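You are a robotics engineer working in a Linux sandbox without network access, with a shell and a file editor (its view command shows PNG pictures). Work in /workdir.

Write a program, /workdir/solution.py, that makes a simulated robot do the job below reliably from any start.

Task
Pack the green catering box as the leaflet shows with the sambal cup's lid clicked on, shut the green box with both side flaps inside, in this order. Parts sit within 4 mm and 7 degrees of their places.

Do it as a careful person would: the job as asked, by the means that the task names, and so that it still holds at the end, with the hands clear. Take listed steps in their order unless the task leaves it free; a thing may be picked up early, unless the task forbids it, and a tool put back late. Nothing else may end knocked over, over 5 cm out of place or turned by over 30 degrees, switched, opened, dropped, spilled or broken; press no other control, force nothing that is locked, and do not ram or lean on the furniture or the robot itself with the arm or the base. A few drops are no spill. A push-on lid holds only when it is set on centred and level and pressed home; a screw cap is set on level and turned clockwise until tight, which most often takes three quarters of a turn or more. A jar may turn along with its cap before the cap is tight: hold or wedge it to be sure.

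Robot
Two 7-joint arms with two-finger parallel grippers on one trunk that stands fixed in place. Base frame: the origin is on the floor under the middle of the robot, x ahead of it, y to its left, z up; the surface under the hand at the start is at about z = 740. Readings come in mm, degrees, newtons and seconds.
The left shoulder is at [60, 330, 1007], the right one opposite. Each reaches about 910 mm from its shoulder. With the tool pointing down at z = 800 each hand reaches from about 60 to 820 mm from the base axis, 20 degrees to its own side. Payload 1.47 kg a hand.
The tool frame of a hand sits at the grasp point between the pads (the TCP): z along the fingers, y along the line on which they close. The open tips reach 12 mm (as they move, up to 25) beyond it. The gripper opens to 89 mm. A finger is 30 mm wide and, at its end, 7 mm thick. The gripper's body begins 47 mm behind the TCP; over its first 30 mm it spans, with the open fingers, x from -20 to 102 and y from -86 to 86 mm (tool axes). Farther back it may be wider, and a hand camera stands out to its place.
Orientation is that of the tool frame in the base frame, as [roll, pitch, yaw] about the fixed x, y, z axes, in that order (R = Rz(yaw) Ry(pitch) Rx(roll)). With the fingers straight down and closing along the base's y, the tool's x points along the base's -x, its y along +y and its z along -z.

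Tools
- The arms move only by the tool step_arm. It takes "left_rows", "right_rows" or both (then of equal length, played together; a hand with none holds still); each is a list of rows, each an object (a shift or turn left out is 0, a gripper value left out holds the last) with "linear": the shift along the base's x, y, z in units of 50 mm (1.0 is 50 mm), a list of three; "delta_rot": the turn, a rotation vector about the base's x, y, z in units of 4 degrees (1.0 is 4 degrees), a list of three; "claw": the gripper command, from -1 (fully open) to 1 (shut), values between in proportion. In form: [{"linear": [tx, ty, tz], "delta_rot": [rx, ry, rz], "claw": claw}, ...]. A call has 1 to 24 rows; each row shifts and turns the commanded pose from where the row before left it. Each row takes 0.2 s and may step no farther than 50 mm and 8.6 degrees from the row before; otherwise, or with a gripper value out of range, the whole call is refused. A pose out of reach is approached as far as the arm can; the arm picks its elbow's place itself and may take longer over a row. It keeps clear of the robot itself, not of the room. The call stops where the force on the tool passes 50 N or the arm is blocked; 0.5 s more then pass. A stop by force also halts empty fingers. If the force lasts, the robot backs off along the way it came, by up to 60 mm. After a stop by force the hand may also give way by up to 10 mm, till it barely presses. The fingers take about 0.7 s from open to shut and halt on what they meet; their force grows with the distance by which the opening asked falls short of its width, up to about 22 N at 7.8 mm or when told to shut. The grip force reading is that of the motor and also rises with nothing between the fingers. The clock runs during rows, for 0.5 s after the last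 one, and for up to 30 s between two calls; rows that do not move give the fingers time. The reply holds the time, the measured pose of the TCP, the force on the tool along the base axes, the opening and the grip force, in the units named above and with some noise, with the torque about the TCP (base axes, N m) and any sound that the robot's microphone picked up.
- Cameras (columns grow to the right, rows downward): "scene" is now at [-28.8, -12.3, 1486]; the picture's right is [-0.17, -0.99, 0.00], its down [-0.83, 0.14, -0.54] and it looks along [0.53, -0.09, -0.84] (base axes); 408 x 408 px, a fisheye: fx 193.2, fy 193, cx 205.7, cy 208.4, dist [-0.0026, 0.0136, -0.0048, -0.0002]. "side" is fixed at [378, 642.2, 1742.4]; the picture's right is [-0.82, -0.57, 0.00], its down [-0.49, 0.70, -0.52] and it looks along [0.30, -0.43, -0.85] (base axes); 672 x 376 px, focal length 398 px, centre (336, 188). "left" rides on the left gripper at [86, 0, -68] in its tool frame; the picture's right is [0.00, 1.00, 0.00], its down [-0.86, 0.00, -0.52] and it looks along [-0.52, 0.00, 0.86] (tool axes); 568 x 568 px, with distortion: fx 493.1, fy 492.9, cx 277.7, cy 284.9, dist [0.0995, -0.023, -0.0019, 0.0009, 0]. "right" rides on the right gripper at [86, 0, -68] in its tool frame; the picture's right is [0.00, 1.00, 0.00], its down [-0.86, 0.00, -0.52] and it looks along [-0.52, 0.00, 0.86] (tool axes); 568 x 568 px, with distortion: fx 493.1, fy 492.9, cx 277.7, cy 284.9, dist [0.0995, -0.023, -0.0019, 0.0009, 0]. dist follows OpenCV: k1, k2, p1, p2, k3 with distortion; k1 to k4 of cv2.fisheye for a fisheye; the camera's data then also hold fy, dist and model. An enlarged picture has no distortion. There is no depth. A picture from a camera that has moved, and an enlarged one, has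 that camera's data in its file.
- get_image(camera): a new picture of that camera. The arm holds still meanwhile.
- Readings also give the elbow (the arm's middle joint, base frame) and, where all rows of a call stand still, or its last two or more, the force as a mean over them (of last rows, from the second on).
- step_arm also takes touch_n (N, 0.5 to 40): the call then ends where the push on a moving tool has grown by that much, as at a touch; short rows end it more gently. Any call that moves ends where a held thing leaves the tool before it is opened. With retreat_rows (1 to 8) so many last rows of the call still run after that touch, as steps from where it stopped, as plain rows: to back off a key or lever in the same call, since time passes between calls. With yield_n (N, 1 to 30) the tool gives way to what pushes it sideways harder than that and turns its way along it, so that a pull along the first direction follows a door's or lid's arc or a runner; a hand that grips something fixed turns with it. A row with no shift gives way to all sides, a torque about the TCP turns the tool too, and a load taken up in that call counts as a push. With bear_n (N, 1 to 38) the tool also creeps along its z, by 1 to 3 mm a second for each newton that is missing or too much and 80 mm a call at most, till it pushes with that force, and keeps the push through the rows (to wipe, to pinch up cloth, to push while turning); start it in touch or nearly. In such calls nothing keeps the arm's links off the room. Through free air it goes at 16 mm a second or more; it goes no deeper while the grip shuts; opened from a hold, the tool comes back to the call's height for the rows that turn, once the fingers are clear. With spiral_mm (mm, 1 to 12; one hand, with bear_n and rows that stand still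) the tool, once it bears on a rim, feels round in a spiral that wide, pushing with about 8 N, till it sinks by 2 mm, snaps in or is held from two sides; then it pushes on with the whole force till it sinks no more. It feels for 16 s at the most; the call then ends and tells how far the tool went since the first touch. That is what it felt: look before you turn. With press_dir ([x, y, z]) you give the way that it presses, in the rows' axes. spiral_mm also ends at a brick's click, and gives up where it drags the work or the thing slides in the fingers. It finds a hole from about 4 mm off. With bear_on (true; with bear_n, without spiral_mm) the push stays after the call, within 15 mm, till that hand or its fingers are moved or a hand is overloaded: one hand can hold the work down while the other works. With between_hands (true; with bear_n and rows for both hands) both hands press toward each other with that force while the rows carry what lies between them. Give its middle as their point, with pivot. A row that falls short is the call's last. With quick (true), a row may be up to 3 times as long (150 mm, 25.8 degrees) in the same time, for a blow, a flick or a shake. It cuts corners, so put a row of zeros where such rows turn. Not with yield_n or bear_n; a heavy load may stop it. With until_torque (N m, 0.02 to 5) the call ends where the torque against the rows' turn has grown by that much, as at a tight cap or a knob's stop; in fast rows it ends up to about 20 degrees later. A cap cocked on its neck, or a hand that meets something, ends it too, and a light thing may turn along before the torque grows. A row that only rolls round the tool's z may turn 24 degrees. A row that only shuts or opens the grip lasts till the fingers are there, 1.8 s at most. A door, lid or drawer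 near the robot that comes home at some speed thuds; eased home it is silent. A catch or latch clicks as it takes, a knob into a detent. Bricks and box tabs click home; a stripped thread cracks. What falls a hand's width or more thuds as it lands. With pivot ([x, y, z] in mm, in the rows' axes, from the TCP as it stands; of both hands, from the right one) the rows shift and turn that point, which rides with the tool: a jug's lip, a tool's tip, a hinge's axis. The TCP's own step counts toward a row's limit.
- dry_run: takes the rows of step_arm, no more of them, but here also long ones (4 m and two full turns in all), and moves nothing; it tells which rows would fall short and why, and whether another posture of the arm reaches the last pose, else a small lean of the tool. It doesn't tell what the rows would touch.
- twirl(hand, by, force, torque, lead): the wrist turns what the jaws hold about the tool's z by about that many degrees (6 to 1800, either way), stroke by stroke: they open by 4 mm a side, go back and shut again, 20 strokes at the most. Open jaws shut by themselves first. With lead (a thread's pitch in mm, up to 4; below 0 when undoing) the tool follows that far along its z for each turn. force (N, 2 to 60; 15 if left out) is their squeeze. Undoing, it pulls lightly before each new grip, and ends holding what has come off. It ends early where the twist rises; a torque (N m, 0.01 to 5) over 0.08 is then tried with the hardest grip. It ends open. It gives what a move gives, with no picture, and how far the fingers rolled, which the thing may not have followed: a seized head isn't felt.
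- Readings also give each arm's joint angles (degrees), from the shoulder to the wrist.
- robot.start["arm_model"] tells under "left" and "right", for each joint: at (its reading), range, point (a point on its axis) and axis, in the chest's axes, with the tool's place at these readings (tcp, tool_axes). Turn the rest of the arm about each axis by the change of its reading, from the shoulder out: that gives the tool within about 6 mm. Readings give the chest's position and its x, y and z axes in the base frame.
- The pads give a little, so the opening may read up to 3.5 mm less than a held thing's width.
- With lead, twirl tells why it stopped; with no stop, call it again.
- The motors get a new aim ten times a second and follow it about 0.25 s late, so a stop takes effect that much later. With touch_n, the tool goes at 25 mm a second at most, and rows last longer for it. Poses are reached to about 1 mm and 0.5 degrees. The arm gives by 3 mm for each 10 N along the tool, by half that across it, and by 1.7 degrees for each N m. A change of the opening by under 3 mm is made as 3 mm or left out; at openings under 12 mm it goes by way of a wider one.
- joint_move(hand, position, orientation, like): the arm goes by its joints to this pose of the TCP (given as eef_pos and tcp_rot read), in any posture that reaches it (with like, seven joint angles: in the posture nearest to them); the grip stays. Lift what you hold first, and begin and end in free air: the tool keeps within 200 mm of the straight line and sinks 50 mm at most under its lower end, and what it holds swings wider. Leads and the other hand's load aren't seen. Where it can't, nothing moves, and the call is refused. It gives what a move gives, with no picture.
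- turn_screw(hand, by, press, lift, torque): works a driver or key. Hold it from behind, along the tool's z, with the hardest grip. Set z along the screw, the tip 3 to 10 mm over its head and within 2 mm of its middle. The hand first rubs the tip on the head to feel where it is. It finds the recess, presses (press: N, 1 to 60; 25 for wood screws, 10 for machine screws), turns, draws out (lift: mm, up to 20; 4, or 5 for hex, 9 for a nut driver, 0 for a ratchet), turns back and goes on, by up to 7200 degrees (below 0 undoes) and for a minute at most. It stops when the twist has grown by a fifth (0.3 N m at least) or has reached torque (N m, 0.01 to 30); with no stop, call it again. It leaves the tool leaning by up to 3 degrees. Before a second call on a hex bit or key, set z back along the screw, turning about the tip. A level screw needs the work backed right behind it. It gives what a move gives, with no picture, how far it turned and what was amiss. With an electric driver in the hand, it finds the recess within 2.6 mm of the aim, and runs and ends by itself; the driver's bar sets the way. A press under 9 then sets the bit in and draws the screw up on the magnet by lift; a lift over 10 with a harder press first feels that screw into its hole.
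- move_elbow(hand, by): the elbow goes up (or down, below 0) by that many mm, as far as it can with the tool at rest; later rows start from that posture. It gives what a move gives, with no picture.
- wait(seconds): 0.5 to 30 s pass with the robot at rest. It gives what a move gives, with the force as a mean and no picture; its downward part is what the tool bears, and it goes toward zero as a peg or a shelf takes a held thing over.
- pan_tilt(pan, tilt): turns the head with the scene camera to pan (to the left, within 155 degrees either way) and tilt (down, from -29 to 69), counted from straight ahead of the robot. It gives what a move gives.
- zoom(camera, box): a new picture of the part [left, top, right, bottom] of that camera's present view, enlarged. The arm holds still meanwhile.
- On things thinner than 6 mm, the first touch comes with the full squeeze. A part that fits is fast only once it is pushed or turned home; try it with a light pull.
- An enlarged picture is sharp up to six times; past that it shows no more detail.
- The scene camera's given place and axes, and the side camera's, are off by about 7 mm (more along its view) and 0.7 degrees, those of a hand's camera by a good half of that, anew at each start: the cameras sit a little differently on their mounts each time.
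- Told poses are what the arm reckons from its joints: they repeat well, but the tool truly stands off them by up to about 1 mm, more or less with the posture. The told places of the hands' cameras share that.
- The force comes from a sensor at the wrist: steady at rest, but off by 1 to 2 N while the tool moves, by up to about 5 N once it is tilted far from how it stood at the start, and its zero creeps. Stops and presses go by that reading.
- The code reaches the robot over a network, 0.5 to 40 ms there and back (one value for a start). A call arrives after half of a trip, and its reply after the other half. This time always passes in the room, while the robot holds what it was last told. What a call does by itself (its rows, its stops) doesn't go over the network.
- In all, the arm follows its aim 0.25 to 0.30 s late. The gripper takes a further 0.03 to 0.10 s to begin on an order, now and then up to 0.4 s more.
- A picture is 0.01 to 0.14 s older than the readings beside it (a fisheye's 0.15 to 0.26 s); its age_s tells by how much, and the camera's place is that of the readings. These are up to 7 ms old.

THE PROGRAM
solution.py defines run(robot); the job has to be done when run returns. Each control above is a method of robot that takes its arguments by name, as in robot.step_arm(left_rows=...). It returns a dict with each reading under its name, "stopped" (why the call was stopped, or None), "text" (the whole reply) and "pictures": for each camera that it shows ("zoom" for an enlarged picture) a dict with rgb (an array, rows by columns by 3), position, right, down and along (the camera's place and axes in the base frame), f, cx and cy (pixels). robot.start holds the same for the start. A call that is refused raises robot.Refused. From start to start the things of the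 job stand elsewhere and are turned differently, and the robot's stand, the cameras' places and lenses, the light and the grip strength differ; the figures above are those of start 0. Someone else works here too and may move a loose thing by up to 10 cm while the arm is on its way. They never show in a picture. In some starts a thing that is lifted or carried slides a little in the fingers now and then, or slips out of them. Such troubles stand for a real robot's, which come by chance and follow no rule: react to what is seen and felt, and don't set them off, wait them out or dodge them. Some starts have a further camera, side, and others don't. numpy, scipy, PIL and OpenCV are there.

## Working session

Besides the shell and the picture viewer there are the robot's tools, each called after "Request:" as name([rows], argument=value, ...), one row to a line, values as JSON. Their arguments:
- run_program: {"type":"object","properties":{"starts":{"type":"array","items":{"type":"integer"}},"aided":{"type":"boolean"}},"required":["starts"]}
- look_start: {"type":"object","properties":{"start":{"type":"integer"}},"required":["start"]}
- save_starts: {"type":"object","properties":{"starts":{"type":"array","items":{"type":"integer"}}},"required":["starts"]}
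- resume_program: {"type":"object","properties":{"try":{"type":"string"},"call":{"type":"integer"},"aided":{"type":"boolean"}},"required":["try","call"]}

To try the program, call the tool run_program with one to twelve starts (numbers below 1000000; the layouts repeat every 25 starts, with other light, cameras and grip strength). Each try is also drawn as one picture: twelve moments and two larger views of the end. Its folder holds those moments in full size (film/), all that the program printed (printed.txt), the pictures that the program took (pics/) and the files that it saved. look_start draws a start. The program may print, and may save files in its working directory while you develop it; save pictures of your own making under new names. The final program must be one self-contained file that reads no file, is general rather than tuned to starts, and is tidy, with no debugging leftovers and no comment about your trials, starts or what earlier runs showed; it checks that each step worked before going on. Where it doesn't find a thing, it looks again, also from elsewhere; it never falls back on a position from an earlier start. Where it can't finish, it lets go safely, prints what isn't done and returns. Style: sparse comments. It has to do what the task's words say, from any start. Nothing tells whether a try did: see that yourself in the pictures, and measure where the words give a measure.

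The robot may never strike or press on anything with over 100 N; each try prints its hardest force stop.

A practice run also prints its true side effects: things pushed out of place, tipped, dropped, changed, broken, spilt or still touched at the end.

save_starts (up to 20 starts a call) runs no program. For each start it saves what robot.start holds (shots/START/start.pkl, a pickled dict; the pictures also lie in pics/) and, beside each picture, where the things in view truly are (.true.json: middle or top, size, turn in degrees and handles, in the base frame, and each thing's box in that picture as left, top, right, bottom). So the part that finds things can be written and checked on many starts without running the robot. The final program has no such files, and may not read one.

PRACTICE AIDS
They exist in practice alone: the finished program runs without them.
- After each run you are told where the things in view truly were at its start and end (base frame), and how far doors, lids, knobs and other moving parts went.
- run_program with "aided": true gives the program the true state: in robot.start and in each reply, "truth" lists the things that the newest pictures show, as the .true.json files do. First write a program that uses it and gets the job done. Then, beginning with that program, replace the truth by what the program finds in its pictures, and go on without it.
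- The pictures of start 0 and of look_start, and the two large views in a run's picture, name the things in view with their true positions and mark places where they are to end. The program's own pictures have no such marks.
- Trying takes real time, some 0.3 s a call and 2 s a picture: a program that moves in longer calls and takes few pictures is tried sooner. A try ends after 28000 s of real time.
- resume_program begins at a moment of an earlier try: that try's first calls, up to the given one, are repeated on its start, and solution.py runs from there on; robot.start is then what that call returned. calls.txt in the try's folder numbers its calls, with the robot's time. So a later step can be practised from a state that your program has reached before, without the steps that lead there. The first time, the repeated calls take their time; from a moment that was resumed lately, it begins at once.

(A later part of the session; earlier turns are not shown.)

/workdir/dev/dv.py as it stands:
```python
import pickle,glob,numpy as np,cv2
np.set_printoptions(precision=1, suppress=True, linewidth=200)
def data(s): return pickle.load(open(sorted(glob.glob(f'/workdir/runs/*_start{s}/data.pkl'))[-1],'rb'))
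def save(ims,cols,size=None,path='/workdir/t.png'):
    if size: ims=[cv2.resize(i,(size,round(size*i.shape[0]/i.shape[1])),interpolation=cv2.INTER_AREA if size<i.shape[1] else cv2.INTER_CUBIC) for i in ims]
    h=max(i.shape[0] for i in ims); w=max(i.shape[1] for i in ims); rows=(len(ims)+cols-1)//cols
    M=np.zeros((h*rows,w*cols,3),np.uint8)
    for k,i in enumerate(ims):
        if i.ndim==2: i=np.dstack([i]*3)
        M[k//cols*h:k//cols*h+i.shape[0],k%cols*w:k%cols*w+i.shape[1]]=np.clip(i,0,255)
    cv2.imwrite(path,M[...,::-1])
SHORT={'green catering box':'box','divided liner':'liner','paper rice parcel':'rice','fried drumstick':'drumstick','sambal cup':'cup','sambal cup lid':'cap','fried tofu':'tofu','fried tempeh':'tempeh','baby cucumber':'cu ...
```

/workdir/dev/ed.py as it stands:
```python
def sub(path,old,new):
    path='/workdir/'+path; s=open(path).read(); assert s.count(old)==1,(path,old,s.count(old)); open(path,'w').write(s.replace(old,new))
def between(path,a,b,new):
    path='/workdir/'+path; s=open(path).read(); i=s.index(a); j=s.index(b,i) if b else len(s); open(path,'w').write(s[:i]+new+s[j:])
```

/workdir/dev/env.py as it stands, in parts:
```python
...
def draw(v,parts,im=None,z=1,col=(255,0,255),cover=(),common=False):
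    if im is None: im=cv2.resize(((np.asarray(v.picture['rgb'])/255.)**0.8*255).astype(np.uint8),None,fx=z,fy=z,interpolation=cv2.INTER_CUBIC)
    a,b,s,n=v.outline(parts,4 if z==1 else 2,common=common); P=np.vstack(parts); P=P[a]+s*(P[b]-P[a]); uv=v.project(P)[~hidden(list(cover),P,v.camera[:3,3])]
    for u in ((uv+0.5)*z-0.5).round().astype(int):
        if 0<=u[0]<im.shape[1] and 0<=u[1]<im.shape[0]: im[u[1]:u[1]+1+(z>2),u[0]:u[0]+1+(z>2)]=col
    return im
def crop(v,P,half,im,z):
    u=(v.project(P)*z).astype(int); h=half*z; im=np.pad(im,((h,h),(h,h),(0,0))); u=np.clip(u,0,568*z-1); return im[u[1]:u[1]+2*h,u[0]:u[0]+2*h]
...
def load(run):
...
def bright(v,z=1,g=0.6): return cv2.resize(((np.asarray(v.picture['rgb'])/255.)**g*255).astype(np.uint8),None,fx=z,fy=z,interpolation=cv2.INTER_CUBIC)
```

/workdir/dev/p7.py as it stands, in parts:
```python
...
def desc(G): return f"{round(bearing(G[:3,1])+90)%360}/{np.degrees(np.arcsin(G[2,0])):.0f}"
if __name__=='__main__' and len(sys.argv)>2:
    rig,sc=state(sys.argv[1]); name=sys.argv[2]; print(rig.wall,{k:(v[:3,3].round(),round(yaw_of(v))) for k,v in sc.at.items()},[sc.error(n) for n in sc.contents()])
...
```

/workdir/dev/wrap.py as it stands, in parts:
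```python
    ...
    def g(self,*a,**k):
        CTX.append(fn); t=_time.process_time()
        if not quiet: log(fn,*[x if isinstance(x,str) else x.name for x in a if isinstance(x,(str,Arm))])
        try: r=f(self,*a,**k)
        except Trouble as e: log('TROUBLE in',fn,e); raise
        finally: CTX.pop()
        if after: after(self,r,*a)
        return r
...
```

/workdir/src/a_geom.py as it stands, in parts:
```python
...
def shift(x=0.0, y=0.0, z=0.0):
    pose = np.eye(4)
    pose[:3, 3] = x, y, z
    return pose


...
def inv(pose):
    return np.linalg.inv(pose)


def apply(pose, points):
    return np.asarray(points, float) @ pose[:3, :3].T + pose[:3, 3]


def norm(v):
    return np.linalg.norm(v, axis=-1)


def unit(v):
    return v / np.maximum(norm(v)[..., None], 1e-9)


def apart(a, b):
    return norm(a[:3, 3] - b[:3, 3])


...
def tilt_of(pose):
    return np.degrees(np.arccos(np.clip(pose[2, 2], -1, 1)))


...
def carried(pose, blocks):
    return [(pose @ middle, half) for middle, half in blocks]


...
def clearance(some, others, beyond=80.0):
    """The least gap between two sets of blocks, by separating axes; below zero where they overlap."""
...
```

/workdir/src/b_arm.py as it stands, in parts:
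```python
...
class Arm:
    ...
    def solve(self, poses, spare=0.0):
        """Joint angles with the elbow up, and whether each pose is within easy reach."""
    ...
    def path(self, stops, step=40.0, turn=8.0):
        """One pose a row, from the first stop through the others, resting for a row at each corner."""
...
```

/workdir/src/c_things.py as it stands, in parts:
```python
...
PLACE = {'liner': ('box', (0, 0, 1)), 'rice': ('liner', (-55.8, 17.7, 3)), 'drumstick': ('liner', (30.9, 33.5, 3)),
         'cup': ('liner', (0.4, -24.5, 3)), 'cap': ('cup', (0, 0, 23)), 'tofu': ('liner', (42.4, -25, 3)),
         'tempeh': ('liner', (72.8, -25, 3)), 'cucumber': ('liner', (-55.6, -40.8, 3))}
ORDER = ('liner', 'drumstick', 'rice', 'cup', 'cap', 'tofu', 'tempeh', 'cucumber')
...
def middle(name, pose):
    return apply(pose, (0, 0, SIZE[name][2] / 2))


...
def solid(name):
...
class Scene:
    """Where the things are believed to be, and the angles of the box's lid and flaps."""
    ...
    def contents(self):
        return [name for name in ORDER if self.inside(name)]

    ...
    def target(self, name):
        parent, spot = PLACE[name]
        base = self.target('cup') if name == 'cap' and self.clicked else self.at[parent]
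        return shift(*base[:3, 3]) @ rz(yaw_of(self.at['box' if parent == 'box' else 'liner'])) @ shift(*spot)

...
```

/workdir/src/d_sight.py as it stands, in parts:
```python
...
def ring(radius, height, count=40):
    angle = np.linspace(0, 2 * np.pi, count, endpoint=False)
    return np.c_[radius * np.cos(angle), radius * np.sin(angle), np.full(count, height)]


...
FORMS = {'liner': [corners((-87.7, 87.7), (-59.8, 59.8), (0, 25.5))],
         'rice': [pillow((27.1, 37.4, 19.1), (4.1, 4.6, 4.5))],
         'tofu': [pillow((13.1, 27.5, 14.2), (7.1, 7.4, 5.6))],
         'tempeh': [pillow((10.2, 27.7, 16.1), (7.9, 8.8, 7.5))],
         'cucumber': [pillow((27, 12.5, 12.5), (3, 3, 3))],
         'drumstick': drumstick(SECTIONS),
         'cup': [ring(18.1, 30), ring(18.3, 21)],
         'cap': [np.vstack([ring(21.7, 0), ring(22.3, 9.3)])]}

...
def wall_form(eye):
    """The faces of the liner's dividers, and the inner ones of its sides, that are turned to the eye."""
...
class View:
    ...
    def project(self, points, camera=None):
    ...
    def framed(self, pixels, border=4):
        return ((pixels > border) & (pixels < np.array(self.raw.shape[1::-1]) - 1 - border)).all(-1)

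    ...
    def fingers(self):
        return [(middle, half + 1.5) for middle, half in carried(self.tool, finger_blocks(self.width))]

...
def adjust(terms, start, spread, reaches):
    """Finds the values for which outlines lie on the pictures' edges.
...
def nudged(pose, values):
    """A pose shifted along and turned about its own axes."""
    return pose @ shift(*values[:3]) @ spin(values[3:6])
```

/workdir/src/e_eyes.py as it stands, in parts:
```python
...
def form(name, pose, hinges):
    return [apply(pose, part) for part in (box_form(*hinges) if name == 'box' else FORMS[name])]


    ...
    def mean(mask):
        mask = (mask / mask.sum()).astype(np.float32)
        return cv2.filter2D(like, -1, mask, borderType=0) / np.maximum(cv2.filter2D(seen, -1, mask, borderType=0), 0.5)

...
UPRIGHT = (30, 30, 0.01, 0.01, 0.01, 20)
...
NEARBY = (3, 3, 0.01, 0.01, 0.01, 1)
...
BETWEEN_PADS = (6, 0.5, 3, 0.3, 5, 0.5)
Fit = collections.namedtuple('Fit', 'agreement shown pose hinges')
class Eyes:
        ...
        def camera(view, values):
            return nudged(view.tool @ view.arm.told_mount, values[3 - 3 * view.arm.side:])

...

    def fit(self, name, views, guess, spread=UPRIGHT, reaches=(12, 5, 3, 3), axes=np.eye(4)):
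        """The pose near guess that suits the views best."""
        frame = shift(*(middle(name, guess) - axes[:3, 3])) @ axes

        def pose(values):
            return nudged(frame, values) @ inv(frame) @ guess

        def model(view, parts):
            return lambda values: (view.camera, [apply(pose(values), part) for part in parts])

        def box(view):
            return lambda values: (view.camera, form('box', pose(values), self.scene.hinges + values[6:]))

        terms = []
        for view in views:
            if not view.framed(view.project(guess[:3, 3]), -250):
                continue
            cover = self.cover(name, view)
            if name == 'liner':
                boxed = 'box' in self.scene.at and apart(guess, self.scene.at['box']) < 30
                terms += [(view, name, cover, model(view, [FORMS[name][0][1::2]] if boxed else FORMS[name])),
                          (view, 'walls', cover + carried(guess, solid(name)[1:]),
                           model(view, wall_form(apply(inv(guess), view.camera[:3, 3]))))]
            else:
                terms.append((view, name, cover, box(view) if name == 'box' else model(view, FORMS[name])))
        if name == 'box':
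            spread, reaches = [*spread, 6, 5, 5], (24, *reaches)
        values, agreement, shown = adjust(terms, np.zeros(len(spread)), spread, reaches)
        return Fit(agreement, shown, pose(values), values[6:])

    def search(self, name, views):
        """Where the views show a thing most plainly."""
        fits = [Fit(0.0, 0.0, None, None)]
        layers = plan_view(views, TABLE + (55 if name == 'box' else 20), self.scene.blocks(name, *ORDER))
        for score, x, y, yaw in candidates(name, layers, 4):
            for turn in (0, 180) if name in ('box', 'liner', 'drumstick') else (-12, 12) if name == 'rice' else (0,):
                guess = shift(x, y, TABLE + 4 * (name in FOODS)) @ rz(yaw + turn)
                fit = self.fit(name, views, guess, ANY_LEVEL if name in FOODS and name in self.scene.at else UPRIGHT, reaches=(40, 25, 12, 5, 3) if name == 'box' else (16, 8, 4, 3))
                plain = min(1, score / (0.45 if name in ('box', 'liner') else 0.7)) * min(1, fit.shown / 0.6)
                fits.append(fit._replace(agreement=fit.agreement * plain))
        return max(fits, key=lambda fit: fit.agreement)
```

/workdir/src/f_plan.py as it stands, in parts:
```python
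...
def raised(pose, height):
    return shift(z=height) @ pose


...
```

```bash
cd /workdir; f(){ awk -v a=$2 -v b=$3 '$1>=a && $1<=b' runs/036_start$1/trace.txt | sed -E 's/\[[-0-9, ]+\] w/ w/' | awk '{$2="";$3="";$5="";$6="";print}' | sed -E 's/ +/ /g; s/w4[0-9.]+ g[0-9.]+ //'; }; f 11 320 340; echo; f 19 338 353; echo; f 9 380 394
```

```text
320 1 [471.2 -30.7 816.4] F[0.5 0.6 0.5]
321 1 [473.5 -34.6 810.3] F[0.3 0.8 0.5]
322 1 [473.4 -34.7 809.1] F[0.4 0.5 0.8]
323 1 [474.4 -34.9 809. ] F[0.4 0.6 0.8]
324 1 [473.2 -34.6 807.5] F[0.8 0.7 0.6]
325 1 [473.3 -34.7 806.3] F[0.5 0.6 0.6]
326 1 [474.1 -34.3 806.1] F[0.1 0.6 2.3]
327 3 [470.9 -31.3 806.5] F[0.6 0.8 0.6]
328 1 [470.9 -30.2 807.6] F[0.3 0.4 0.7]
329 1 [471.2 -31.2 807.9] F[0.5 0.7 0.8]
330 1 [471.3 -31.3 807.9] F[0.5 0.7 0.6]
331 1 [471.3 -30.2 804.1] F[0.6 0.8 1.6]
332 1 [471.4 -30. 803.9] F[0.1 0.2 4.4]
333 1 [471.6 -30. 803.8] F[-0.4 0.8 6.3]
334 1 [471.3 -29.9 803.1] F[-0.4 0.3 8.1]
335 1 [471. -30.1 802.1] F[-0.7 0.8 8.4]
336 1 [471.1 -29.9 801.2] F[-2. 0.5 9.9]
337 1 [471.4 -29.7 800.8] F[-1.5 0. 12.2]
338 1 [471.4 -29.9 800.7] F[-2.3 0. 14.2]
339 1 [471.8 -29.7 800.6] F[-2.6 -0.3 15.8]
340 1 [471.8 -29.5 800.7] F[-0.8 0.8 17.7]

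338 1 [475.4 5. 799.9] F[0.1 0.2 0.1]
339 1 [474.1 5.1 799.2] F[0.3 0. 0.4]
340 1 [475.3 5.3 799.1] F[-0.4 0.1 2.4]
341 3 [469.7 2.1 799.9] F[0.2 0.4 0.1]
342 1 [470. 2.2 800.6] F[-0.1 0.2 0.1]
343 1 [469.8 3.2 800.6] F[0.3 0.2 0. ]
344 1 [470.4 2. 800.8] F[ 0.2 -0.2 -0.3]
345 1 [469.5 2.2 795.6] F[ 0.2 0.2 -0.1]
346 1 [470.3 2.7 794.8] F[0.2 0.3 0.1]
347 1 [469.6 2.5 793.7] F[0.2 0.1 1.5]
348 1 [469.5 2.2 793.6] F[ 0.4 -0.1 3.1]
349 1 [469.3 2.6 793.4] F[ 0.4 -0.1 5.1]
350 1 [470.9 2.4 793.3] F[-0.6 0.7 6.7]
351 1 [470.6 2.5 793.1] F[0.9 0.1 8.8]
352 1 [470. 2.4 792.1] F[1.9 0.3 9. ]
353 1 [469.3 2.3 792.3] F[1.8 0.6 6.3]

380 1 [412.6 -33.7 800.5] F[-0.7 0.2 -0.2]
381 1 [413.4 -34.6 799.4] F[-0.9 0.5 -0.2]
382 1 [414.1 -33.1 798.2] F[-1.2 -0.1 2.8]
383 3 [410.4 -37. 797.2] F[-0.8 0.4 -0.1]
384 1 [411.4 -36.7 800.7] F[-0.7 0.5 -0.1]
385 1 [410.6 -36.7 799.7] F[-0.9 0.4 -0.1]
386 1 [411.2 -35.6 799.6] F[-0.9 0.4 -0.3]
387 1 [411. -36.8 795.9] F[-0.9 0.4 -0.1]
388 1 [410.8 -37.2 794.6] F[-0.8 0.4 0. ]
389 1 [411.2 -36.9 793. ] F[-1.2 -0.1 1.1]
390 1 [411.5 -36.6 792.8] F[-1.9 -0.3 4. ]
391 1 [411.1 -36. 792.7] F[-1.4 -0.8 5.5]
392 1 [411.2 -36. 792.6] F[-1.5 -0.7 7.4]
393 1 [411.2 -35.9 792.4] F[-1.2 0.1 9.9]
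394 1 [411. -36.2 791.4] F[-1.5 1.1 10. ]
```

```bash
cd /workdir; cat > dev/c7.py <<'E'
from env import *
import glob
for run in sorted(glob.glob('/workdir/runs/03[2-6]_start*')):
    if not os.path.exists(run+'/shots.pkl'): continue
    rig,V=load(run.split('/')[-1]); prev=None
    for v in V:
        s=v.s
        if s['load'] and s['load'][0]=='cap' and s['ctx'][-1]=='bring' and 'cap' in s['truth'] and 'recover' not in s['ctx'] and 'set_aside' not in s['ctx']:
            v.arm.mount=s['mount']; sc=Scene(); sc.at=dict(s['at']); sc.hinges=s['hinges']; E=Eyes(rig,sc); P=v.tool@v.load.pose
            tc=np.array(s['truth']['cap']['centre']); tu=np.array(s['truth']['cup']['centre'])
            f=E.fit('cap',[v],P,(6,1,0.01,0.01,5,0.01),axes=v.tool); g=E.fit('cup',[v],sc.at['cup'],NEARBY)
            eb=middle('cap',P)-tc; ef=middle('cap',f.pose)-tc; eu=middle('cup',g.pose)-tu; e0=middle('cup',sc.at['cup'])-tu
            print(run[-11:],v.index,f'h{P[2,3]-740:.0f} lean {180-tilt_of(v.tool):.0f} tilt',s['truth']['cap']['tilt'],f'fit {f.agreement:.2f} {tilt_of(f.pose):.1f} cup {g.agreement:.2f} sh {g.shown:.2f} rel belief',(eb-eu)[:2],'rel fit',(ef-eu)[:2],'dz',round(eb[2],1))
E
cd dev; python3 c7.py
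```

```text
/033_start0 91 h72 lean 32 tilt 0 fit 0.91 6.3 cup 0.79 sh 0.71 rel belief [ 0.6 -0.4] rel fit [ 0.3 -0.9] dz -0.6
/033_start0 92 h48 lean 32 tilt 1 fit 0.95 8.3 cup 0.00 sh 0.00 rel belief [ 0.5 -0.2] rel fit [ 0.2 -0.7] dz -0.2
/033_start1 96 h72 lean 1 tilt 0 fit 0.79 1.7 cup 0.93 sh 0.71 rel belief [ 0.6 -0.7] rel fit [ 0.5 -0.7] dz 0.4
/033_start1 97 h47 lean 0 tilt 0 fit 0.82 1.2 cup 0.90 sh 0.53 rel belief [ 0.1 -0.2] rel fit [-0.1 -0.2] dz 0.4
/033_start3 64 h71 lean 0 tilt 1 fit 0.77 2.1 cup 0.83 sh 0.80 rel belief [0.8 0.4] rel fit [ 0.6 -0.7] dz -0.7
/033_start3 65 h47 lean 0 tilt 1 fit 0.75 2.1 cup 0.57 sh 0.47 rel belief [1.2 0.1] rel fit [ 1.  -1.1] dz -0.5
/033_start4 75 h72 lean 1 tilt 1 fit 0.79 2.5 cup 0.93 sh 0.73 rel belief [-0.5 -0.8] rel fit [-1.1 -1.1] dz -1.3
/033_start4 76 h48 lean 0 tilt 1 fit 0.81 2.9 cup 0.69 sh 0.31 rel belief [-0.6 -0.6] rel fit [-1.2 -1. ] dz -1.5
/033_start5 115 h73 lean 0 tilt 0 fit 0.80 2.0 cup 0.84 sh 0.76 rel belief [-0.4  1.3] rel fit [-0.2 -0.8] dz -0.2
/033_start5 116 h47 lean 0 tilt 0 fit 0.81 1.9 cup 0.56 sh 0.48 rel belief [-0.3  1. ] rel fit [-0.2 -1.2] dz 0.3
/033_start6 61 h73 lean 0 tilt 0 fit 0.81 1.4 cup 0.82 sh 0.86 rel belief [0.2 0.3] rel fit [ 0.1 -0.3] dz -0.2
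/033_start6 62 h47 lean 1 tilt 0 fit 0.80 2.0 cup 0.60 sh 0.52 rel belief [0.5 0.3] rel fit [ 0.3 -0.3] dz 0.3
/033_start7 83 h72 lean 0 tilt 0 fit 0.77 1.7 cup 0.90 sh 0.77 rel belief [0.6 2.1] rel fit [-0.1 -0.9] dz -0.2
/033_start7 84 h47 lean 0 tilt 0 fit 0.80 2.2 cup 0.80 sh 0.48 rel belief [0.8 1.9] rel fit [ 0.  -1.3] dz -0.7
036_start10 74 h72 lean 1 tilt 0 fit 0.80 2.2 cup 0.88 sh 0.72 rel belief [-0.7  0.6] rel fit [ 0.2 -0.9] dz -0.6
036_start10 75 h48 lean 1 tilt 0 fit 0.81 2.0 cup 0.51 sh 0.50 rel belief [-0.5  1.1] rel fit [ 0.5 -0.4] dz 0.2
036_start11 77 h72 lean 20 tilt 4 fit 0.86 6.7 cup 0.61 sh 1.00 rel belief [-0.1  1.2] rel fit [ 0.3 -0.4] dz 1.6
036_start11 78 h47 lean 20 tilt 4 fit 0.81 6.2 cup 0.50 sh 0.25 rel belief [0.5 0. ] rel fit [ 1.  -1.6] dz 1.7
036_start12 65 h72 lean 0 tilt 0 fit 0.77 0.6 cup 0.85 sh 0.76 rel belief [-0.6 -1.1] rel fit [-0.2  0.1] dz 0.4
036_start12 66 h48 lean 0 tilt 0 fit 0.80 0.9 cup 0.29 sh 0.50 rel belief [-0.4 -1.6] rel fit [-0.2 -0.4] dz -0.4
036_start12 75 h72 lean 0 tilt 0 fit 0.77 0.7 cup 0.83 sh 0.77 rel belief [-2.3 -1. ] rel fit [-0.4  0.1] dz 0.0
036_start12 76 h47 lean 0 tilt 1 fit 0.81 1.5 cup 0.40 sh 0.49 rel belief [-1.9 -1.2] rel fit [-0.1 -0.3] dz 0.4
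036_start12 93 h71 lean 0 tilt 179 fit 0.78 1.6 cup 0.84 sh 0.75 rel belief [-0.3 -1.5] rel fit [0.  0.2] dz 0.2
036_start12 94 h48 lean 0 tilt 180 fit 0.86 1.9 cup 0.34 sh 0.53 rel belief [-0.2 -1.9] rel fit [ 0.2 -0.3] dz 0.6
036_start12 103 h72 lean 0 tilt 180 fit 0.75 1.5 cup 0.90 sh 0.65 rel belief [-1.  -2.1] rel fit [-0.1 -0.5] dz -0.1
036_start12 104 h48 lean 0 tilt 180 fit 0.85 1.7 cup 0.50 sh 0.46 rel belief [-1.  -1.6] rel fit [-0.1  0. ] dz -0.2
036_start12 113 h72 lean 0 tilt 180 fit 0.78 1.6 cup 0.90 sh 0.74 rel belief [ 0.4 -2.4] rel fit [ 0.6 -0.7] dz -0.4
036_start12 114 h47 lean 0 tilt 180 fit 0.85 1.9 cup 0.57 sh 0.28 rel belief [0.2 1.9] rel fit [0.3 3.6] dz 0.4
036_start15 65 h72 lean 0 tilt 0 fit 0.78 1.1 cup 0.77 sh 0.81 rel belief [-0.2 -2.1] rel fit [-0.4 -1.2] dz -0.4
036_start15 66 h48 lean 0 tilt 0 fit 0.82 1.6 cup 0.35 sh 0.48 rel belief [-0.6 -2.1] rel fit [-0.8 -1.3] dz -0.5
036_start16 65 h72 lean 1 tilt 0 fit 0.82 2.2 cup 0.85 sh 0.79 rel belief [-0.7 -2.4] rel fit [ 0.  -0.5] dz 0.3
036_start16 66 h47 lean 1 tilt 0 fit 0.83 1.8 cup 0.50 sh 0.49 rel belief [-0.7 -1.9] rel fit [ 0.  -0.1] dz 0.2
036_start19 84 h72 lean 1 tilt 1 fit 0.84 1.7 cup 0.82 sh 0.82 rel belief [1.3 0.6] rel fit [ 0.2 -0.5] dz -0.3
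036_start19 85 h48 lean 1 tilt 0 fit 0.78 2.3 cup 0.32 sh 0.41 rel belief [0.6 0.9] rel fit [-0.6 -0.4] dz -0.5
/036_start2 98 h72 lean 0 tilt 0 fit 0.75 0.8 cup 0.95 sh 0.68 rel belief [0.5 0.4] rel fit [ 0.5 -0.1] dz 0.2
/036_start2 99 h48 lean 0 tilt 0 fit 0.80 0.7 cup 0.74 sh 0.50 rel belief [-0.3  0.6] rel fit [-0.3  0.2] dz 0.7
/036_start5 77 h73 lean 1 tilt 0 fit 0.79 2.5 cup 0.88 sh 0.78 rel belief [1.1 1.3] rel fit [-0.4 -0.3] dz 0.0
/036_start5 78 h47 lean 0 tilt 0 fit 0.76 2.2 cup 0.62 sh 0.44 rel belief [1.5 1.2] rel fit [-0.1 -0.5] dz 0.3
/036_start9 81 h72 lean 0 tilt 0 fit 0.75 1.8 cup 0.90 sh 0.73 rel belief [0.2 0.9] rel fit [-0.7 -0.5] dz -0.2
/036_start9 82 h47 lean 0 tilt 0 fit 0.76 1.9 cup 0.49 sh 0.44 rel belief [0.9 1.4] rel fit [-0.  -0.2] dz 0.1
```

```bash
cd /workdir/dev; cat > c8.py <<'E'
from env import *
ims=[]
for run,i in (('036_start11',77),('033_start0',91),('036_start5',77),('036_start12',93)):
    rig,V=load(run); v=V[i]; v.arm.mount=v.s['mount']; sc=Scene(); sc.at=dict(v.s['at']); E=Eyes(rig,sc); P=v.tool@v.load.pose
    f=E.fit('cap',[v],P,(6,1,0.01,0.01,0.01,0.01),axes=v.tool)
    im=draw(v,form('cap',f.pose,None),bright(v,2),2,(0,255,255)); ims.append(crop(v,middle('cap',P)+(0,0,-5),140,im,2))
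im=np.vstack([np.hstack(ims[:2]),np.hstack(ims[2:])]); cv2.imwrite('/workdir/t.png',im[...,::-1])
E
python3 c8.py
```

```text
(no output)
```

View /workdir/t.png

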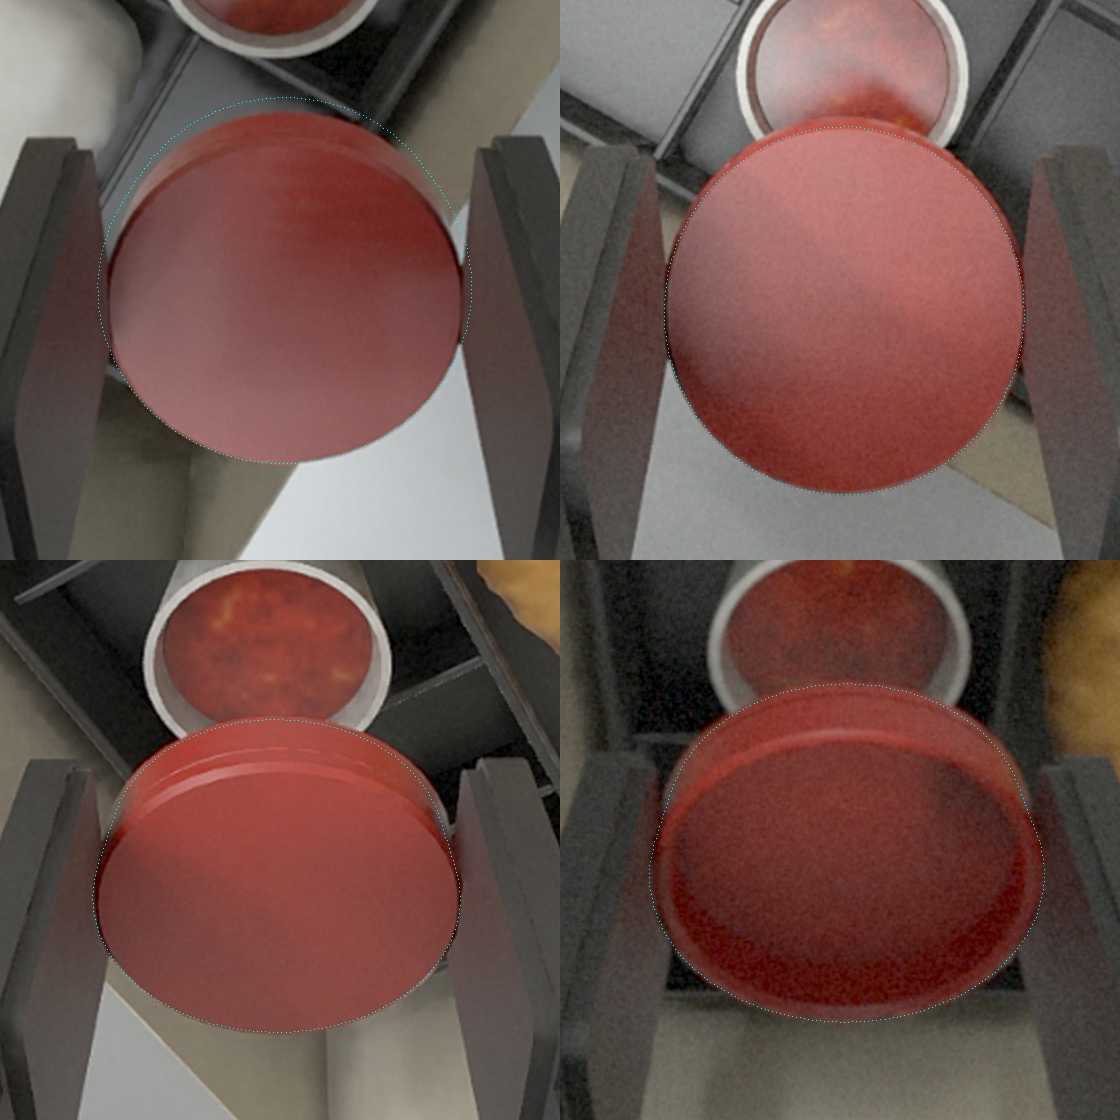

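```bash
cd /workdir/dev; cat > c9.py <<'E'
from env import *
import glob,pickle
VS=[]
for run in sorted(glob.glob('/workdir/runs/0[23]*_start*')):
    if not os.path.exists(run+'/shots.pkl') or int(run.split('/')[-1][:3])<24: continue
    try: rig,V=load(run.split('/')[-1])
    except Exception as e: continue
    for v in V:
        s=v.s
        if s['load'] and s['load'][0]=='cap' and s['ctx'] and s['ctx'][-1]=='bring' and 'cap' in s['truth'] and s['truth']['cap'].get('tilt',99)<20:
            a=copy.copy(v.arm); a.mount=s['mount']; a.grey=s['grey']; v.arm=a; v.run=run[-11:]; v.rig=rig; VS.append(v)
print(len(VS))
def cap(p): return [np.vstack([ring(p[0],0),ring(p[1],p[2]),ring(p[3],10)])]
def one(v,p,spread,fitshape=False):
    P=v.tool@v.load.pose; frame=shift(*(middle('cap',P)-v.tool[:3,3]))@v.tool
    pose=lambda x: nudged(frame,x)@inv(frame)@P
    sp=list(spread)+([.5,.5,.5,.5] if fitshape else [])
    x,q,n=adjust([(v,'cap',v.fingers(),lambda x:(v.camera,[apply(pose(x),c) for c in cap(p+(x[6:] if fitshape else 0))]))],np.zeros(len(sp)),sp,(12,5,3,3))
    return x,q,pose(x)
for p in ([21.7,22.3,9.3,20],[22.4,22.4,8.8,21.4],[22.3,22.3,9,21.3],[22.4,22.4,9,21],[22.2,22.4,9,21.4],[22.4,22.4,8.6,21.4]):
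    p=np.array(p); R=[]
    for v in VS:
        x,q,P=one(v,p,(6,1,3,0.01,8,0.01)); s=v.s
        sg=np.degrees(np.arcsin(P[:3,2]@unit(v.tool[:3,0]*(1,1,0))))
        R.append((180-tilt_of(v.tool),s['truth']['cap']['tilt'],sg,q,middle('cap',P)[2]-s['truth']['cap']['centre'][2],x[0]))
    R=np.array(R); print(p)
    for lo,hi in ((-1,5),(5,22),(22,50)):
        m=(R[:,0]>lo)&(R[:,0]<hi)&(R[:,1]<=1)
        if m.any(): print('  ',lo,m.sum(),'tilt,q,dz,dx',np.round(R[m,2:].mean(0)*10),'/10 +-',R[m,2:].std(0))
    print('   tilted',R[R[:,1]>1][:,:3].tolist().__repr__()[:0],[(int(a),int(b),round(c,1)) for a,b,c in R[R[:,1]>1][:,:3].tolist()])
E
python3 c9.py
```

```text
36
[21.7 22.3  9.3 20. ]
   -1 31 tilt,q,dz,dx [8. 8. 7. 2.] /10 +- [0.4 0.  0.5 1.3]
   22 2 tilt,q,dz,dx [ 7.  9. 13.  9.] /10 +- [1.8 0.  0.9 0.5]
   tilted  [(20, 4, -3.8), (20, 4, -3.3), (0, 4, 3.6)]
[22.4 22.4  8.8 21.4]
   -1 31 tilt,q,dz,dx [-3.  9.  4. -7.] /10 +- [0.4 0.  0.4 1.3]
   22 2 tilt,q,dz,dx [24. 10.  5.  2.] /10 +- [0.1 0.  0.3 0.1]
   tilted  [(20, 4, -3.9), (20, 4, -3.7), (0, 4, 2.7)]
[22.3 22.3  9.  21.3]
   -1 31 tilt,q,dz,dx [-0.  9.  5. -5.] /10 +- [0.3 0.  0.4 1.3]
   22 2 tilt,q,dz,dx [25. 10.  8.  4.] /10 +- [0.1 0.  0.3 0.1]
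   tilted  [(20, 4, -4.1), (20, 4, -4.0), (0, 4, 3.2)]
[22.4 22.4  9.  21. ]
   -1 31 tilt,q,dz,dx [  6.   9.  -0. -10.] /10 +- [0.3 0.  0.4 1.3]
   22 2 tilt,q,dz,dx [25. 10.  3.  0.] /10 +- [0.1 0.  0.3 0.1]
   tilted  [(20, 4, -4.1), (20, 4, -4.0), (0, 4, 3.6)]
[22.2 22.4  9.  21.4]
   -1 31 tilt,q,dz,dx [-1.  9.  6. -3.] /10 +- [0.3 0.  0.4 1.3]
   22 2 tilt,q,dz,dx [16. 10.  6.  3.] /10 +- [0.  0.  0.4 0.1]
   tilted  [(20, 4, -4.0), (20, 4, -3.9), (0, 4, 3.2)]
[22.4 22.4  8.6 21.4]
   -1 31 tilt,q,dz,dx [-4.  9.  5. -6.] /10 +- [0.4 0.  0.4 1.3]
   22 2 tilt,q,dz,dx [24. 10.  7.  3.] /10 +- [0.1 0.  0.3 0.1]
   tilted  [(20, 4, -3.9), (20, 4, -3.7), (0, 4, 2.4)]
```

```bash
cd /workdir; cat dev/n1.py dev/ed.py dev/l1.py; grep -B14 -A3 -m1 NOWAY runs/036_start13/log.txt | cut -c1-220; cd dev; python3 n1.py ../runs/036_start13/noway_152.pkl
```

```text
exec(open('/workdir/dev/env.py').read())
import pickle
d=pickle.load(open(sys.argv[1],'rb')); rig,V=load(sys.argv[1].split('/')[-2]); rig.state.update(d['state']); rig.wall=d['wall']
sc=Scene(); vars(sc).update(d['scene']); arm=getattr(rig,d['arm']); arm.load=d['load'] and Load(*d['load']); arm.other.load=None
obs=sc.obstacles()+carried(arm.other.pose,hand_blocks(OPEN)); body=hand_blocks(arm.width)+arm.burden; goal=d['goals'][0]
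print(arm.pose, arm.solve(arm.pose), arm.width, clearance(carried(arm.pose,body),obs), clearance(carried(goal,body),obs), {k:(v[:3,3].round(),round(yaw_of(v))) for k,v in sc.at.items()})
for h in (0,20,40,80,150,250,320): p=raised(arm.pose,h); print(h,arm.solve(p),round(clearance(carried(p,body),obs)))
for p in arm.path([raised(arm.pose,1167-arm.pose[2,3]),goal],60,20): print(p[:3,3],arm.solve(p),round(clearance(carried(p,body),obs)))
def sub(path,old,new):
    path='/workdir/'+path; s=open(path).read(); assert s.count(old)==1,(path,old,s.count(old)); open(path,'w').write(s.replace(old,new))
def between(path,a,b,new):
    path='/workdir/'+path; s=open(path).read(); i=s.index(a); j=s.index(b,i) if b else len(s); open(path,'w').write(s[:i]+new+s[j:])
import sys,re,glob,numpy as np,pickle
run=sys.argv[1]
rows={}
for f in sorted(glob.glob(f'/workdir/runs/{run}_start*/log.txt')):
    s=f.split('start')[1].split('/')[0]; b=None
    for l in open(f):
        m=re.search(r'(BEFORE|AFTER|RESULT) (\w+)\[([^\]]*)\](-?\d+)?( tilt (\d+))?',l)
        if not m: continue
        v=[float(x) for x in m[3].split()]+[float(m[4] or 0),float(m[6] or 0)]
        if m[1]=='BEFORE': b=v
        elif m[1]=='AFTER': a=v
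        elif b and abs(v[0])<20 and abs(v[1])<20: rows.setdefault(m[2],[]).append(f"{s}:({b[0]:.0f},{b[1]:.0f},{b[2]:.0f},{b[3]:.0f}d,t{b[4]:.0f})>({a[0]:.0f},{a[1]:.0f},{a[3]:.0f}d,t{a[4]:.0f})>({v[0]:.0f},{v[1]:.0f})"); b=None
for k,v in rows.items(): print(k,' '.join(v).replace('-0,','0,').replace('-0)','0)'))
[134 181]   took left 270/0 cost 0 width 52.1 force 5.3
[134 181] bring left
[135 183]   MOVED rice [690.0, 281.0, 764.0] -> [690.0, 281.0, 832.0] -103.0 0 pack/set_aside/bring
[136 183]   held 42 err [-0.4 -0.4  0.8] 0.3 tilt 0 52.1 5.6 J3 -0.1
[136 183]   fit rice [42] 0.68 moved 4.8 err [-0.4  0.7 -2.1] 0.4 
[138 185]   held 43 err [-0.4 -0.4  0.7] 0.1 tilt 0 52.1 5.2 J3 -1.6
[138 185]   fit rice [43] 0.73 moved 5.3 err [-0.5  0.8 -2.5] 0.1 
[142 189] put left
[144 190]   held 44 err [-0.8 -0.3  1.3] 0.2 tilt 0 52.1 5.5 J3 -1.4
[144 190]   BEFORE rice[-258.9  -78.4   -4.5]31 tilt 0 box [369.0, -1.0, 769.0] -121.0 line[ 1.  -1.7 -0.5]0 lid -9.9 hand l 270/0
[147 192]   held 45 err [-0.9 -0.3  1.2] 0.2 tilt 0 72.5 0.1 J3 -1.4
[147 192]   AFTER rice[-258.9  -78.4   -4.5]31 tilt 0 box [369.0, -1.0, 769.0] -121.0 line[ 1.  -1.7 -0.5]0 lid -9.9 hand l 270/0
[148 194] take rice
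[151 201]   fit rice [46] 0.85 moved 4.3 err [-2.   2.8 -0. ] -0.1 
[152 202]   NOWAY right [462.4 183.1 922.6] l[-6,-17,0,102,13,96,85] r[45,21,3,111,96,27,-118] [475.3 298.  855.9] 1
[152 202] TROUBLE in take the right hand has no free way
[152 202] TROUBLE in pack the right hand has no free way
[152 202] recover
[[  0.1   1.    0.1 462.4]
 [  0.6  -0.2   0.8 183.1]
 [  0.8  -0.   -0.6 922.6]
 [  0.    0.    0.    1. ]] (array([[  47.8,   20.8,    0. ,  111.4,   96.3,   27.6, -117.3]]), array([ True])) 72.0 33.609270957914674 15.469986510776607 {'cup': (array([ 461., -155.,  740.]), 3), 'cap': (array([830., -92., 740.]), 3), 'tofu': (array([ 635., -257.,  744.]), 112), 'tempeh': (array([ 665., -314.,  744.]), 122), 'cucumber': (array([ 606., -200.,  744.]), 17), 'box': (array([369.,  -2., 740.]), -121), 'liner': (array([367.,  -1., 741.]), -121), 'drumstick': (array([381., -46., 744.]), -119), 'rice': (array([476., 298., 740.]), 90)}
0 (array([[  47.8,   20.8,    0. ,  111.4,   96.3,   27.6, -117.3]]), array([ True])) 34
20 (array([[  47.9,   18.7,    0. ,  111.6,   92.6,   27.4, -113.1]]), array([ True])) 49
40 (array([[  47.9,   16.7,    0. ,  111.6,   88.8,   27.4, -108.8]]), array([ True])) 66
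80 (array([[  47.7,   13.2,    0. ,  111.1,   81. ,   27.8, -100. ]]), array([ True])) 80
150 (array([[ 47. ,   8.3,   0. , 108.3,  67.7,  30.5, -85.2]]), array([ True])) 80
250 (array([[ 45.5,   4.8,   0. ,  99.3,  52.3,  38.1, -67.3]]), array([ True])) 80
320 (array([[ 44.3,   5.2,   0. ,  88.9,  44.6,  45.6, -57.3]]), array([ True])) 55
[ 462.4  183.1 1167. ] (array([[ 45.6,   4.9,   0. , 100. ,  53. ,  37.6, -68.2]]), array([ True])) 80
[ 464.6  202.3 1115.2] (array([[ 51.9,   7.6,   0. , 105.3,  36.8,  21.1, -44.9]]), array([ True])) 42
[ 466.7  221.4 1063.3] (array([[ 53.6,  13.2,   0. , 106.1,   2. ,  14.6,  -2.2]]), array([ True])) 39
[ 468.9  240.6 1011.5] (array([[ 55.1,  20.9,   0. ,  99.2, -26.1,  21.8,  35.6]]), array([ True])) 21
[471.  259.7 959.6] (array([[ 58.3,  30.5,   0. ,  88.6, -33.4,  33.6,  55. ]]), array([ True])) 29
[473.2 278.9 907.8] (array([[ 61. ,  42.6,   0. ,  73.9, -31.8,  46. ,  66.4]]), array([ True])) 6
[475.3 298.  855.9] (array([[ 62.5,  58.6,   0. ,  51.7, -26.7,  60. ,  74.2]]), array([ True])) 15
```

```bash
cd /workdir/dev; cat >> n1.py <<'E'
print('routes')
for H in (arm.pose[2,3],920,980,1040):
    st=[arm.pose,raised(arm.pose,H-arm.pose[2,3]),raised(goal,H-goal[2,3]),goal]; P=arm.path(st,30,12)
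    q,ok=arm.solve(P); print(H,[round(clearance(carried(p,body),obs)) for p in P],ok.astype(int),q[:,5].round(),q[:,3].round())
E
python3 n1.py ../runs/036_start13/noway_152.pkl | sed -n '/routes/,$p'
```

```text
routes
922.6 [34, 34, 34, 55, 71, 80, 80, 54, 16, -11, -34, -34, -24, -5, 15] [1 1 1 1 0 0 1 1 1 1 1 1 1 1 1] [28. 28. 28. 14.  2. -1. 12. 25. 39. 52. 68. 68. 65. 62. 60.] [111. 111. 111. 108. 106. 110. 102.  94.  82.  68.  44.  44.  48.  50.  52.]
920 [34, 32, 32, 54, 69, 80, 80, 55, 18, -10, -33, -33, -23, -4, 15] [1 1 1 1 0 0 1 1 1 1 1 1 1 1 1] [28. 28. 28. 14.  2. -1. 12. 25. 38. 52. 68. 68. 65. 62. 60.] [111. 111. 111. 108. 106. 110. 102.  94.  83.  68.  45.  45.  48.  50.  52.]
980 [34, 57, 79, 79, 80, 73, 55, 37, 31, 5, -23, -52, -52, -49, -39, -27, -7, 15] [1 1 1 1 1 0 0 1 1 1 1 0 0 1 1 1 1 1] [28. 27. 27. 27. 14.  4.  5. 18. 31. 45. 59. 81. 81. 74. 70. 66. 63. 60.] [111. 112. 111. 111. 110. 111. 110. 101.  91.  78.  61.  30.  30.  36.  43.  47.  50.  52.]
1040 [34, 57, 80, 80, 80, 80, 76, 49, 27, 10, 6, -2, -28, -52, -52, -50, -52, -51, -41, -28, -8, 15] [1 1 1 1 1 1 1 1 1 1 1 1 1 0 0 0 0 1 1 1 1 1] [28. 27. 27. 28. 29. 29. 17. 10. 14. 25. 39. 53. 69. 95. 95. 89. 82. 76. 70. 66. 63. 60.] [111. 112. 111. 111. 110. 110. 110. 110. 106.  97.  86.  71.  50.  30.  30.  30.  30.  34.  42.  47.  50.  52.]
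```

```bash
cd /workdir; python3 - <<'E'
import sys; sys.path.insert(0,'dev')
from ed import *
between('src/e_eyes.py','    def fit(self, name','    def search(','''    def terms(self, name, view, guess, motion):
        """The outlines that a view should show of a thing, when motion(values) has moved it from guess."""
        def model(parts):
            return lambda values: (view.camera, [apply(motion(values) @ guess, part) for part in parts])

        def box(values):
            return view.camera, form('box', motion(values) @ guess, self.scene.hinges + values[6:])

        cover = self.cover(name, view)
        if not view.framed(view.project(guess[:3, 3]), -250):
            return []
        if name == 'liner':
            boxed = 'box' in self.scene.at and apart(guess, self.scene.at['box']) < 30
            walls = wall_form(apply(inv(guess), view.camera[:3, 3]))
            return [(view, name, cover, model([FORMS[name][0][1::2]] if boxed else FORMS[name])),
                    (view, 'walls', cover + carried(guess, solid(name)[1:]), model(walls))]
        return [(view, name, cover, box if name == 'box' else model(FORMS[name]))]

    def fit(self, name, views, guess, spread=UPRIGHT, reaches=(12, 5, 3, 3), axes=np.eye(4), riders=()):
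        """The pose near guess that suits the views best. Riders move along with the thing and count with it."""
        frame = shift(*(middle(name, guess) - axes[:3, 3])) @ axes

        def motion(values):
            return nudged(frame, values) @ inv(frame)

        group = {name: guess, **{rider: self.scene.at[rider] for rider in riders}}
        terms = [term for view in views for thing, pose in group.items() for term in self.terms(thing, view, pose, motion)]
        if name == 'box':
            spread, reaches = [*spread, 6, 5, 5], (24, *reaches)
        values, agreement, shown = adjust(terms, np.zeros(len(spread)), spread, reaches)
        return Fit(agreement, shown, motion(values) @ guess, values[6:])

''')
sub('src/d_sight.py',"'cap': [np.vstack([ring(21.7, 0), ring(22.3, 9.3)])]}","'cap': [np.vstack([ring(22.2, 0), ring(22.4, 9), ring(21.4, 10)])]}")
E
cat > dev/r4.py <<'E'
from env import *
import glob,multiprocessing as mp
def work(run):
    rig,V=load(run); out=[]
    for v in V:
        s=v.s
        if s['load'] and s['load'][0] not in('box','liner') and s['ctx'][-1]=='bring' and not {'recover','set_aside'}&set(s['ctx']) and s['load'][0] in s['truth'] and 'liner' in s['at']:
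            n=s['load'][0]; v.arm.mount=s['mount']; sc=Scene(); sc.at=dict(s['at']); sc.hinges=s['hinges']; E=Eyes(rig,sc); P=v.tool@v.load.pose
            if norm(P[:2,3]-sc.target(n)[:2,3])>50 or 'liner' not in v.T: continue
            if n=='cap': P=E.fit('cap',[v],P,BETWEEN_PADS,axes=v.tool).pose
            eb=(middle(n,P)-s['truth'][n]['centre'])[:2]; L=sc.at['liner']; r=[P[2,3]-740,ORDER.index(n)]
            spot=PLACE['cup' if n=='cap' else n][1]; true=apply(v.T['liner'],spot)[:2]
            rid=[m for m in sc.contents() if m!='cup' or 'cap' not in sc.contents()]
            for f,base in ((E.fit('liner',[v],L,NEARBY),L),(E.fit('liner',[v],L,NEARBY,riders=rid[1:]),L),(E.fit('box',[v],sc.at['box'],NEARBY,riders=rid),sc.at['box'])):
                r+=[f.agreement,*(apply(f.pose@inv(base)@L,spot)[:2]-true-eb)]
            out.append((run,v.index,n,r))
    return out
if __name__=='__main__':
    runs=[r.split('/')[-1] for r in sorted(glob.glob('/workdir/runs/03[36]_start*')) if os.path.exists(r+'/shots.pkl')]
    with mp.Pool(8) as p: O=sum(p.map(work,runs),[])
    R=np.array([o[3] for o in O])
    for lo,hi in((62,99),(0,62)):
        m=(R[:,0]>lo)&(R[:,0]<=hi)
        for k in range(3): e=norm(R[m,3+3*k:5+3*k]); print(lo,m.sum(),k,'agree',np.percentile(R[m,2+3*k],[0,5,50])*100,'err',np.percentile(e,[50,80,95,100]))
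    for o in O:
        r=np.array(o[3])
        if max(norm(r[3+3*k:5+3*k]) for k in range(3))>3.3: print(*o[:3],r[0].round(),*[f'{r[2+3*k]:.2f} {r[3+3*k:5+3*k]}' for k in range(3)])
E
cd dev; nproc; time OMP_NUM_THREADS=1 python3 r4.py
```

```text
Shell command timed out.
Tool interaction exceeded 880.0 seconds.
```

```bash

```

```text
(no output)
```

```bash
pkill -f r4.py; nproc; free -g | head -2; cd /workdir/dev; sed -i 's/with mp.Pool(8) as p: O=sum(p.map(work,runs),\[\])/O=sum(map(work,runs[:int(sys.argv[1])]),[])/' r4.py; time OMP_NUM_THREADS=1 timeout 200 python3 r4.py 2
```

```text
2
               total        used        free      shared  buff/cache   available
Mem:               3           0           3           0           0           3
62 14 0 agree [51.7 53.8 66.4] err [1.6 2.2 3.1 3.4]
62 14 1 agree [57.9 59.7 68.2] err [1.6 2.4 3.3 4. ]
62 14 2 agree [62.7 63.9 68.9] err [1.6 2.3 3.2 3.7]
0 14 0 agree [43.7 47.9 61. ] err [1.1 2.4 2.9 3.1]
0 14 1 agree [49.5 50.6 62. ] err [1.  1.8 2.9 3.2]
0 14 2 agree [54.  55.3 63. ] err [0.9 1.8 3.  3.4]
033_start0 127 cucumber 72.0 0.52 [-0.   1.3] 0.62 [0.3 4. ] 0.65 [-0.   3.7]
033_start0 128 cucumber 39.0 0.44 [-0.5  3. ] 0.57 [0.5 3.2] 0.61 [-0.   3.4]
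033_start1 122 tempeh 72.0 0.55 [-0.6  3.4] 0.58 [-0.5  1.4] 0.63 [-0.6  1.3]
real	0m14.444s
user	0m13.419s
sys	0m0.927s
```

```bash
cd /workdir/dev; time OMP_NUM_THREADS=1 timeout 400 python3 r4.py 30
```

```text
62 111 0 agree [50.4 55.  69.1] err [ 1.4  2.5  3.6 55. ]
62 111 1 agree [39.4 50.8 66.7] err [ 1.3  2.5  4.1 55.3]
62 111 2 agree [46.1 50.3 67.8] err [ 1.3  2.3  3.3 55.4]
0 110 0 agree [43.7 50.5 65.3] err [1.4 2.6 3.3 6.7]
0 110 1 agree [39.7 47.4 60.1] err [1.3 2.5 3.2 4.3]
0 110 2 agree [44.  48.7 60.5] err [1.3 2.2 3.1 5. ]
033_start0 127 cucumber 72.0 0.52 [-0.   1.3] 0.62 [0.3 4. ] 0.65 [-0.   3.7]
033_start0 128 cucumber 39.0 0.44 [-0.5  3. ] 0.57 [0.5 3.2] 0.61 [-0.   3.4]
033_start1 122 tempeh 72.0 0.55 [-0.6  3.4] 0.58 [-0.5  1.4] 0.63 [-0.6  1.3]
033_start3 106 cucumber 72.0 0.52 [-1.6  0.1] 0.43 [-2.3  3.2] 0.54 [-1.7  0.7]
033_start3 107 cucumber 38.0 0.81 [-2.2  2.6] 0.59 [-2.3  2.6] 0.48 [-2.   2.7]
033_start4 113 tempeh 73.0 0.65 [ 1.5 -0.6] 0.39 [4.5 1.5] 0.47 [2.2 0.9]
033_start4 130 cucumber 72.0 0.65 [-1.1 -0.8] 0.51 [-0.1 -4.9] 0.49 [-1.  -5.3]
033_start4 131 cucumber 37.0 0.72 [-2.5  2.1] 0.47 [-2.6  2.1] 0.50 [-1.4 -1.3]
033_start5 153 tempeh 72.0 0.61 [-1.6  3. ] 0.60 [-1.4  1. ] 0.64 [-1.5  0.9]
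033_start5 173 cucumber 73.0 0.67 [ 0.5 -3.7] 0.61 [ 0.9 -6.1] 0.69 [ 0.8 -3.7]
033_start5 174 cucumber 38.0 0.55 [ 0.1 -3.3] 0.52 [ 0.2 -3.5] 0.58 [ 0.2 -3.2]
033_start7 104 tempeh 34.0 0.67 [-1.4  3. ] 0.58 [-1.5  1.1] 0.64 [-1.5  1.3]
036_start11 77 cap 70.0 0.58 [-7.4  0.5] 0.51 [-2.2  0.5] 0.50 [-2.2  0.5]
036_start11 78 cap 45.0 0.46 [-6.7  0.4] 0.40 [-4.3  0.4] 0.53 [-1.2  0.4]
036_start12 94 cap 48.0 0.50 [-0.4  1.1] 0.46 [-0.5  0.9] 0.48 [-0.5  5. ]
036_start15 91 tempeh 71.0 0.74 [3.2 1.4] 0.74 [3.2 0.9] 0.77 [3.2 1. ]
036_start16 77 tofu 72.0 0.66 [4.2 0.1] 0.61 [4.3 0. ] 0.60 [4.3 0.1]
036_start16 78 tofu 34.0 0.66 [3.9 0.2] 0.55 [4.1 0.3] 0.55 [4.1 0.4]
036_start16 104 cucumber 38.0 0.50 [-0.7  2.3] 0.47 [0.4 2.7] 0.55 [-2.7  2.4]
036_start19 108 tempeh 72.0 0.59 [-3.2  1.8] 0.65 [-3.   1.3] 0.66 [-2.9  1.6]
036_start19 109 tempeh 34.0 0.57 [-2.3  3. ] 0.57 [-2.2  0.8] 0.57 [-2.2  1.3]
036_start19 118 cucumber 73.0 0.76 [ 0.1 -1.7] 0.63 [ 0.3 -3.5] 0.65 [-0.4 -1.3]
036_start5 113 cucumber 72.0 0.57 [-1.5 -4.5] 0.61 [-1.2 -4.3] 0.65 [-1.5 -2.1]
036_start9 95 tofu 72.0 0.66 [  1.9 -55. ] 0.66 [  1.9 -55.3] 0.68 [  1.8 -55.3]
real	1m53.864s
user	1m47.761s
sys	0m5.987s
```

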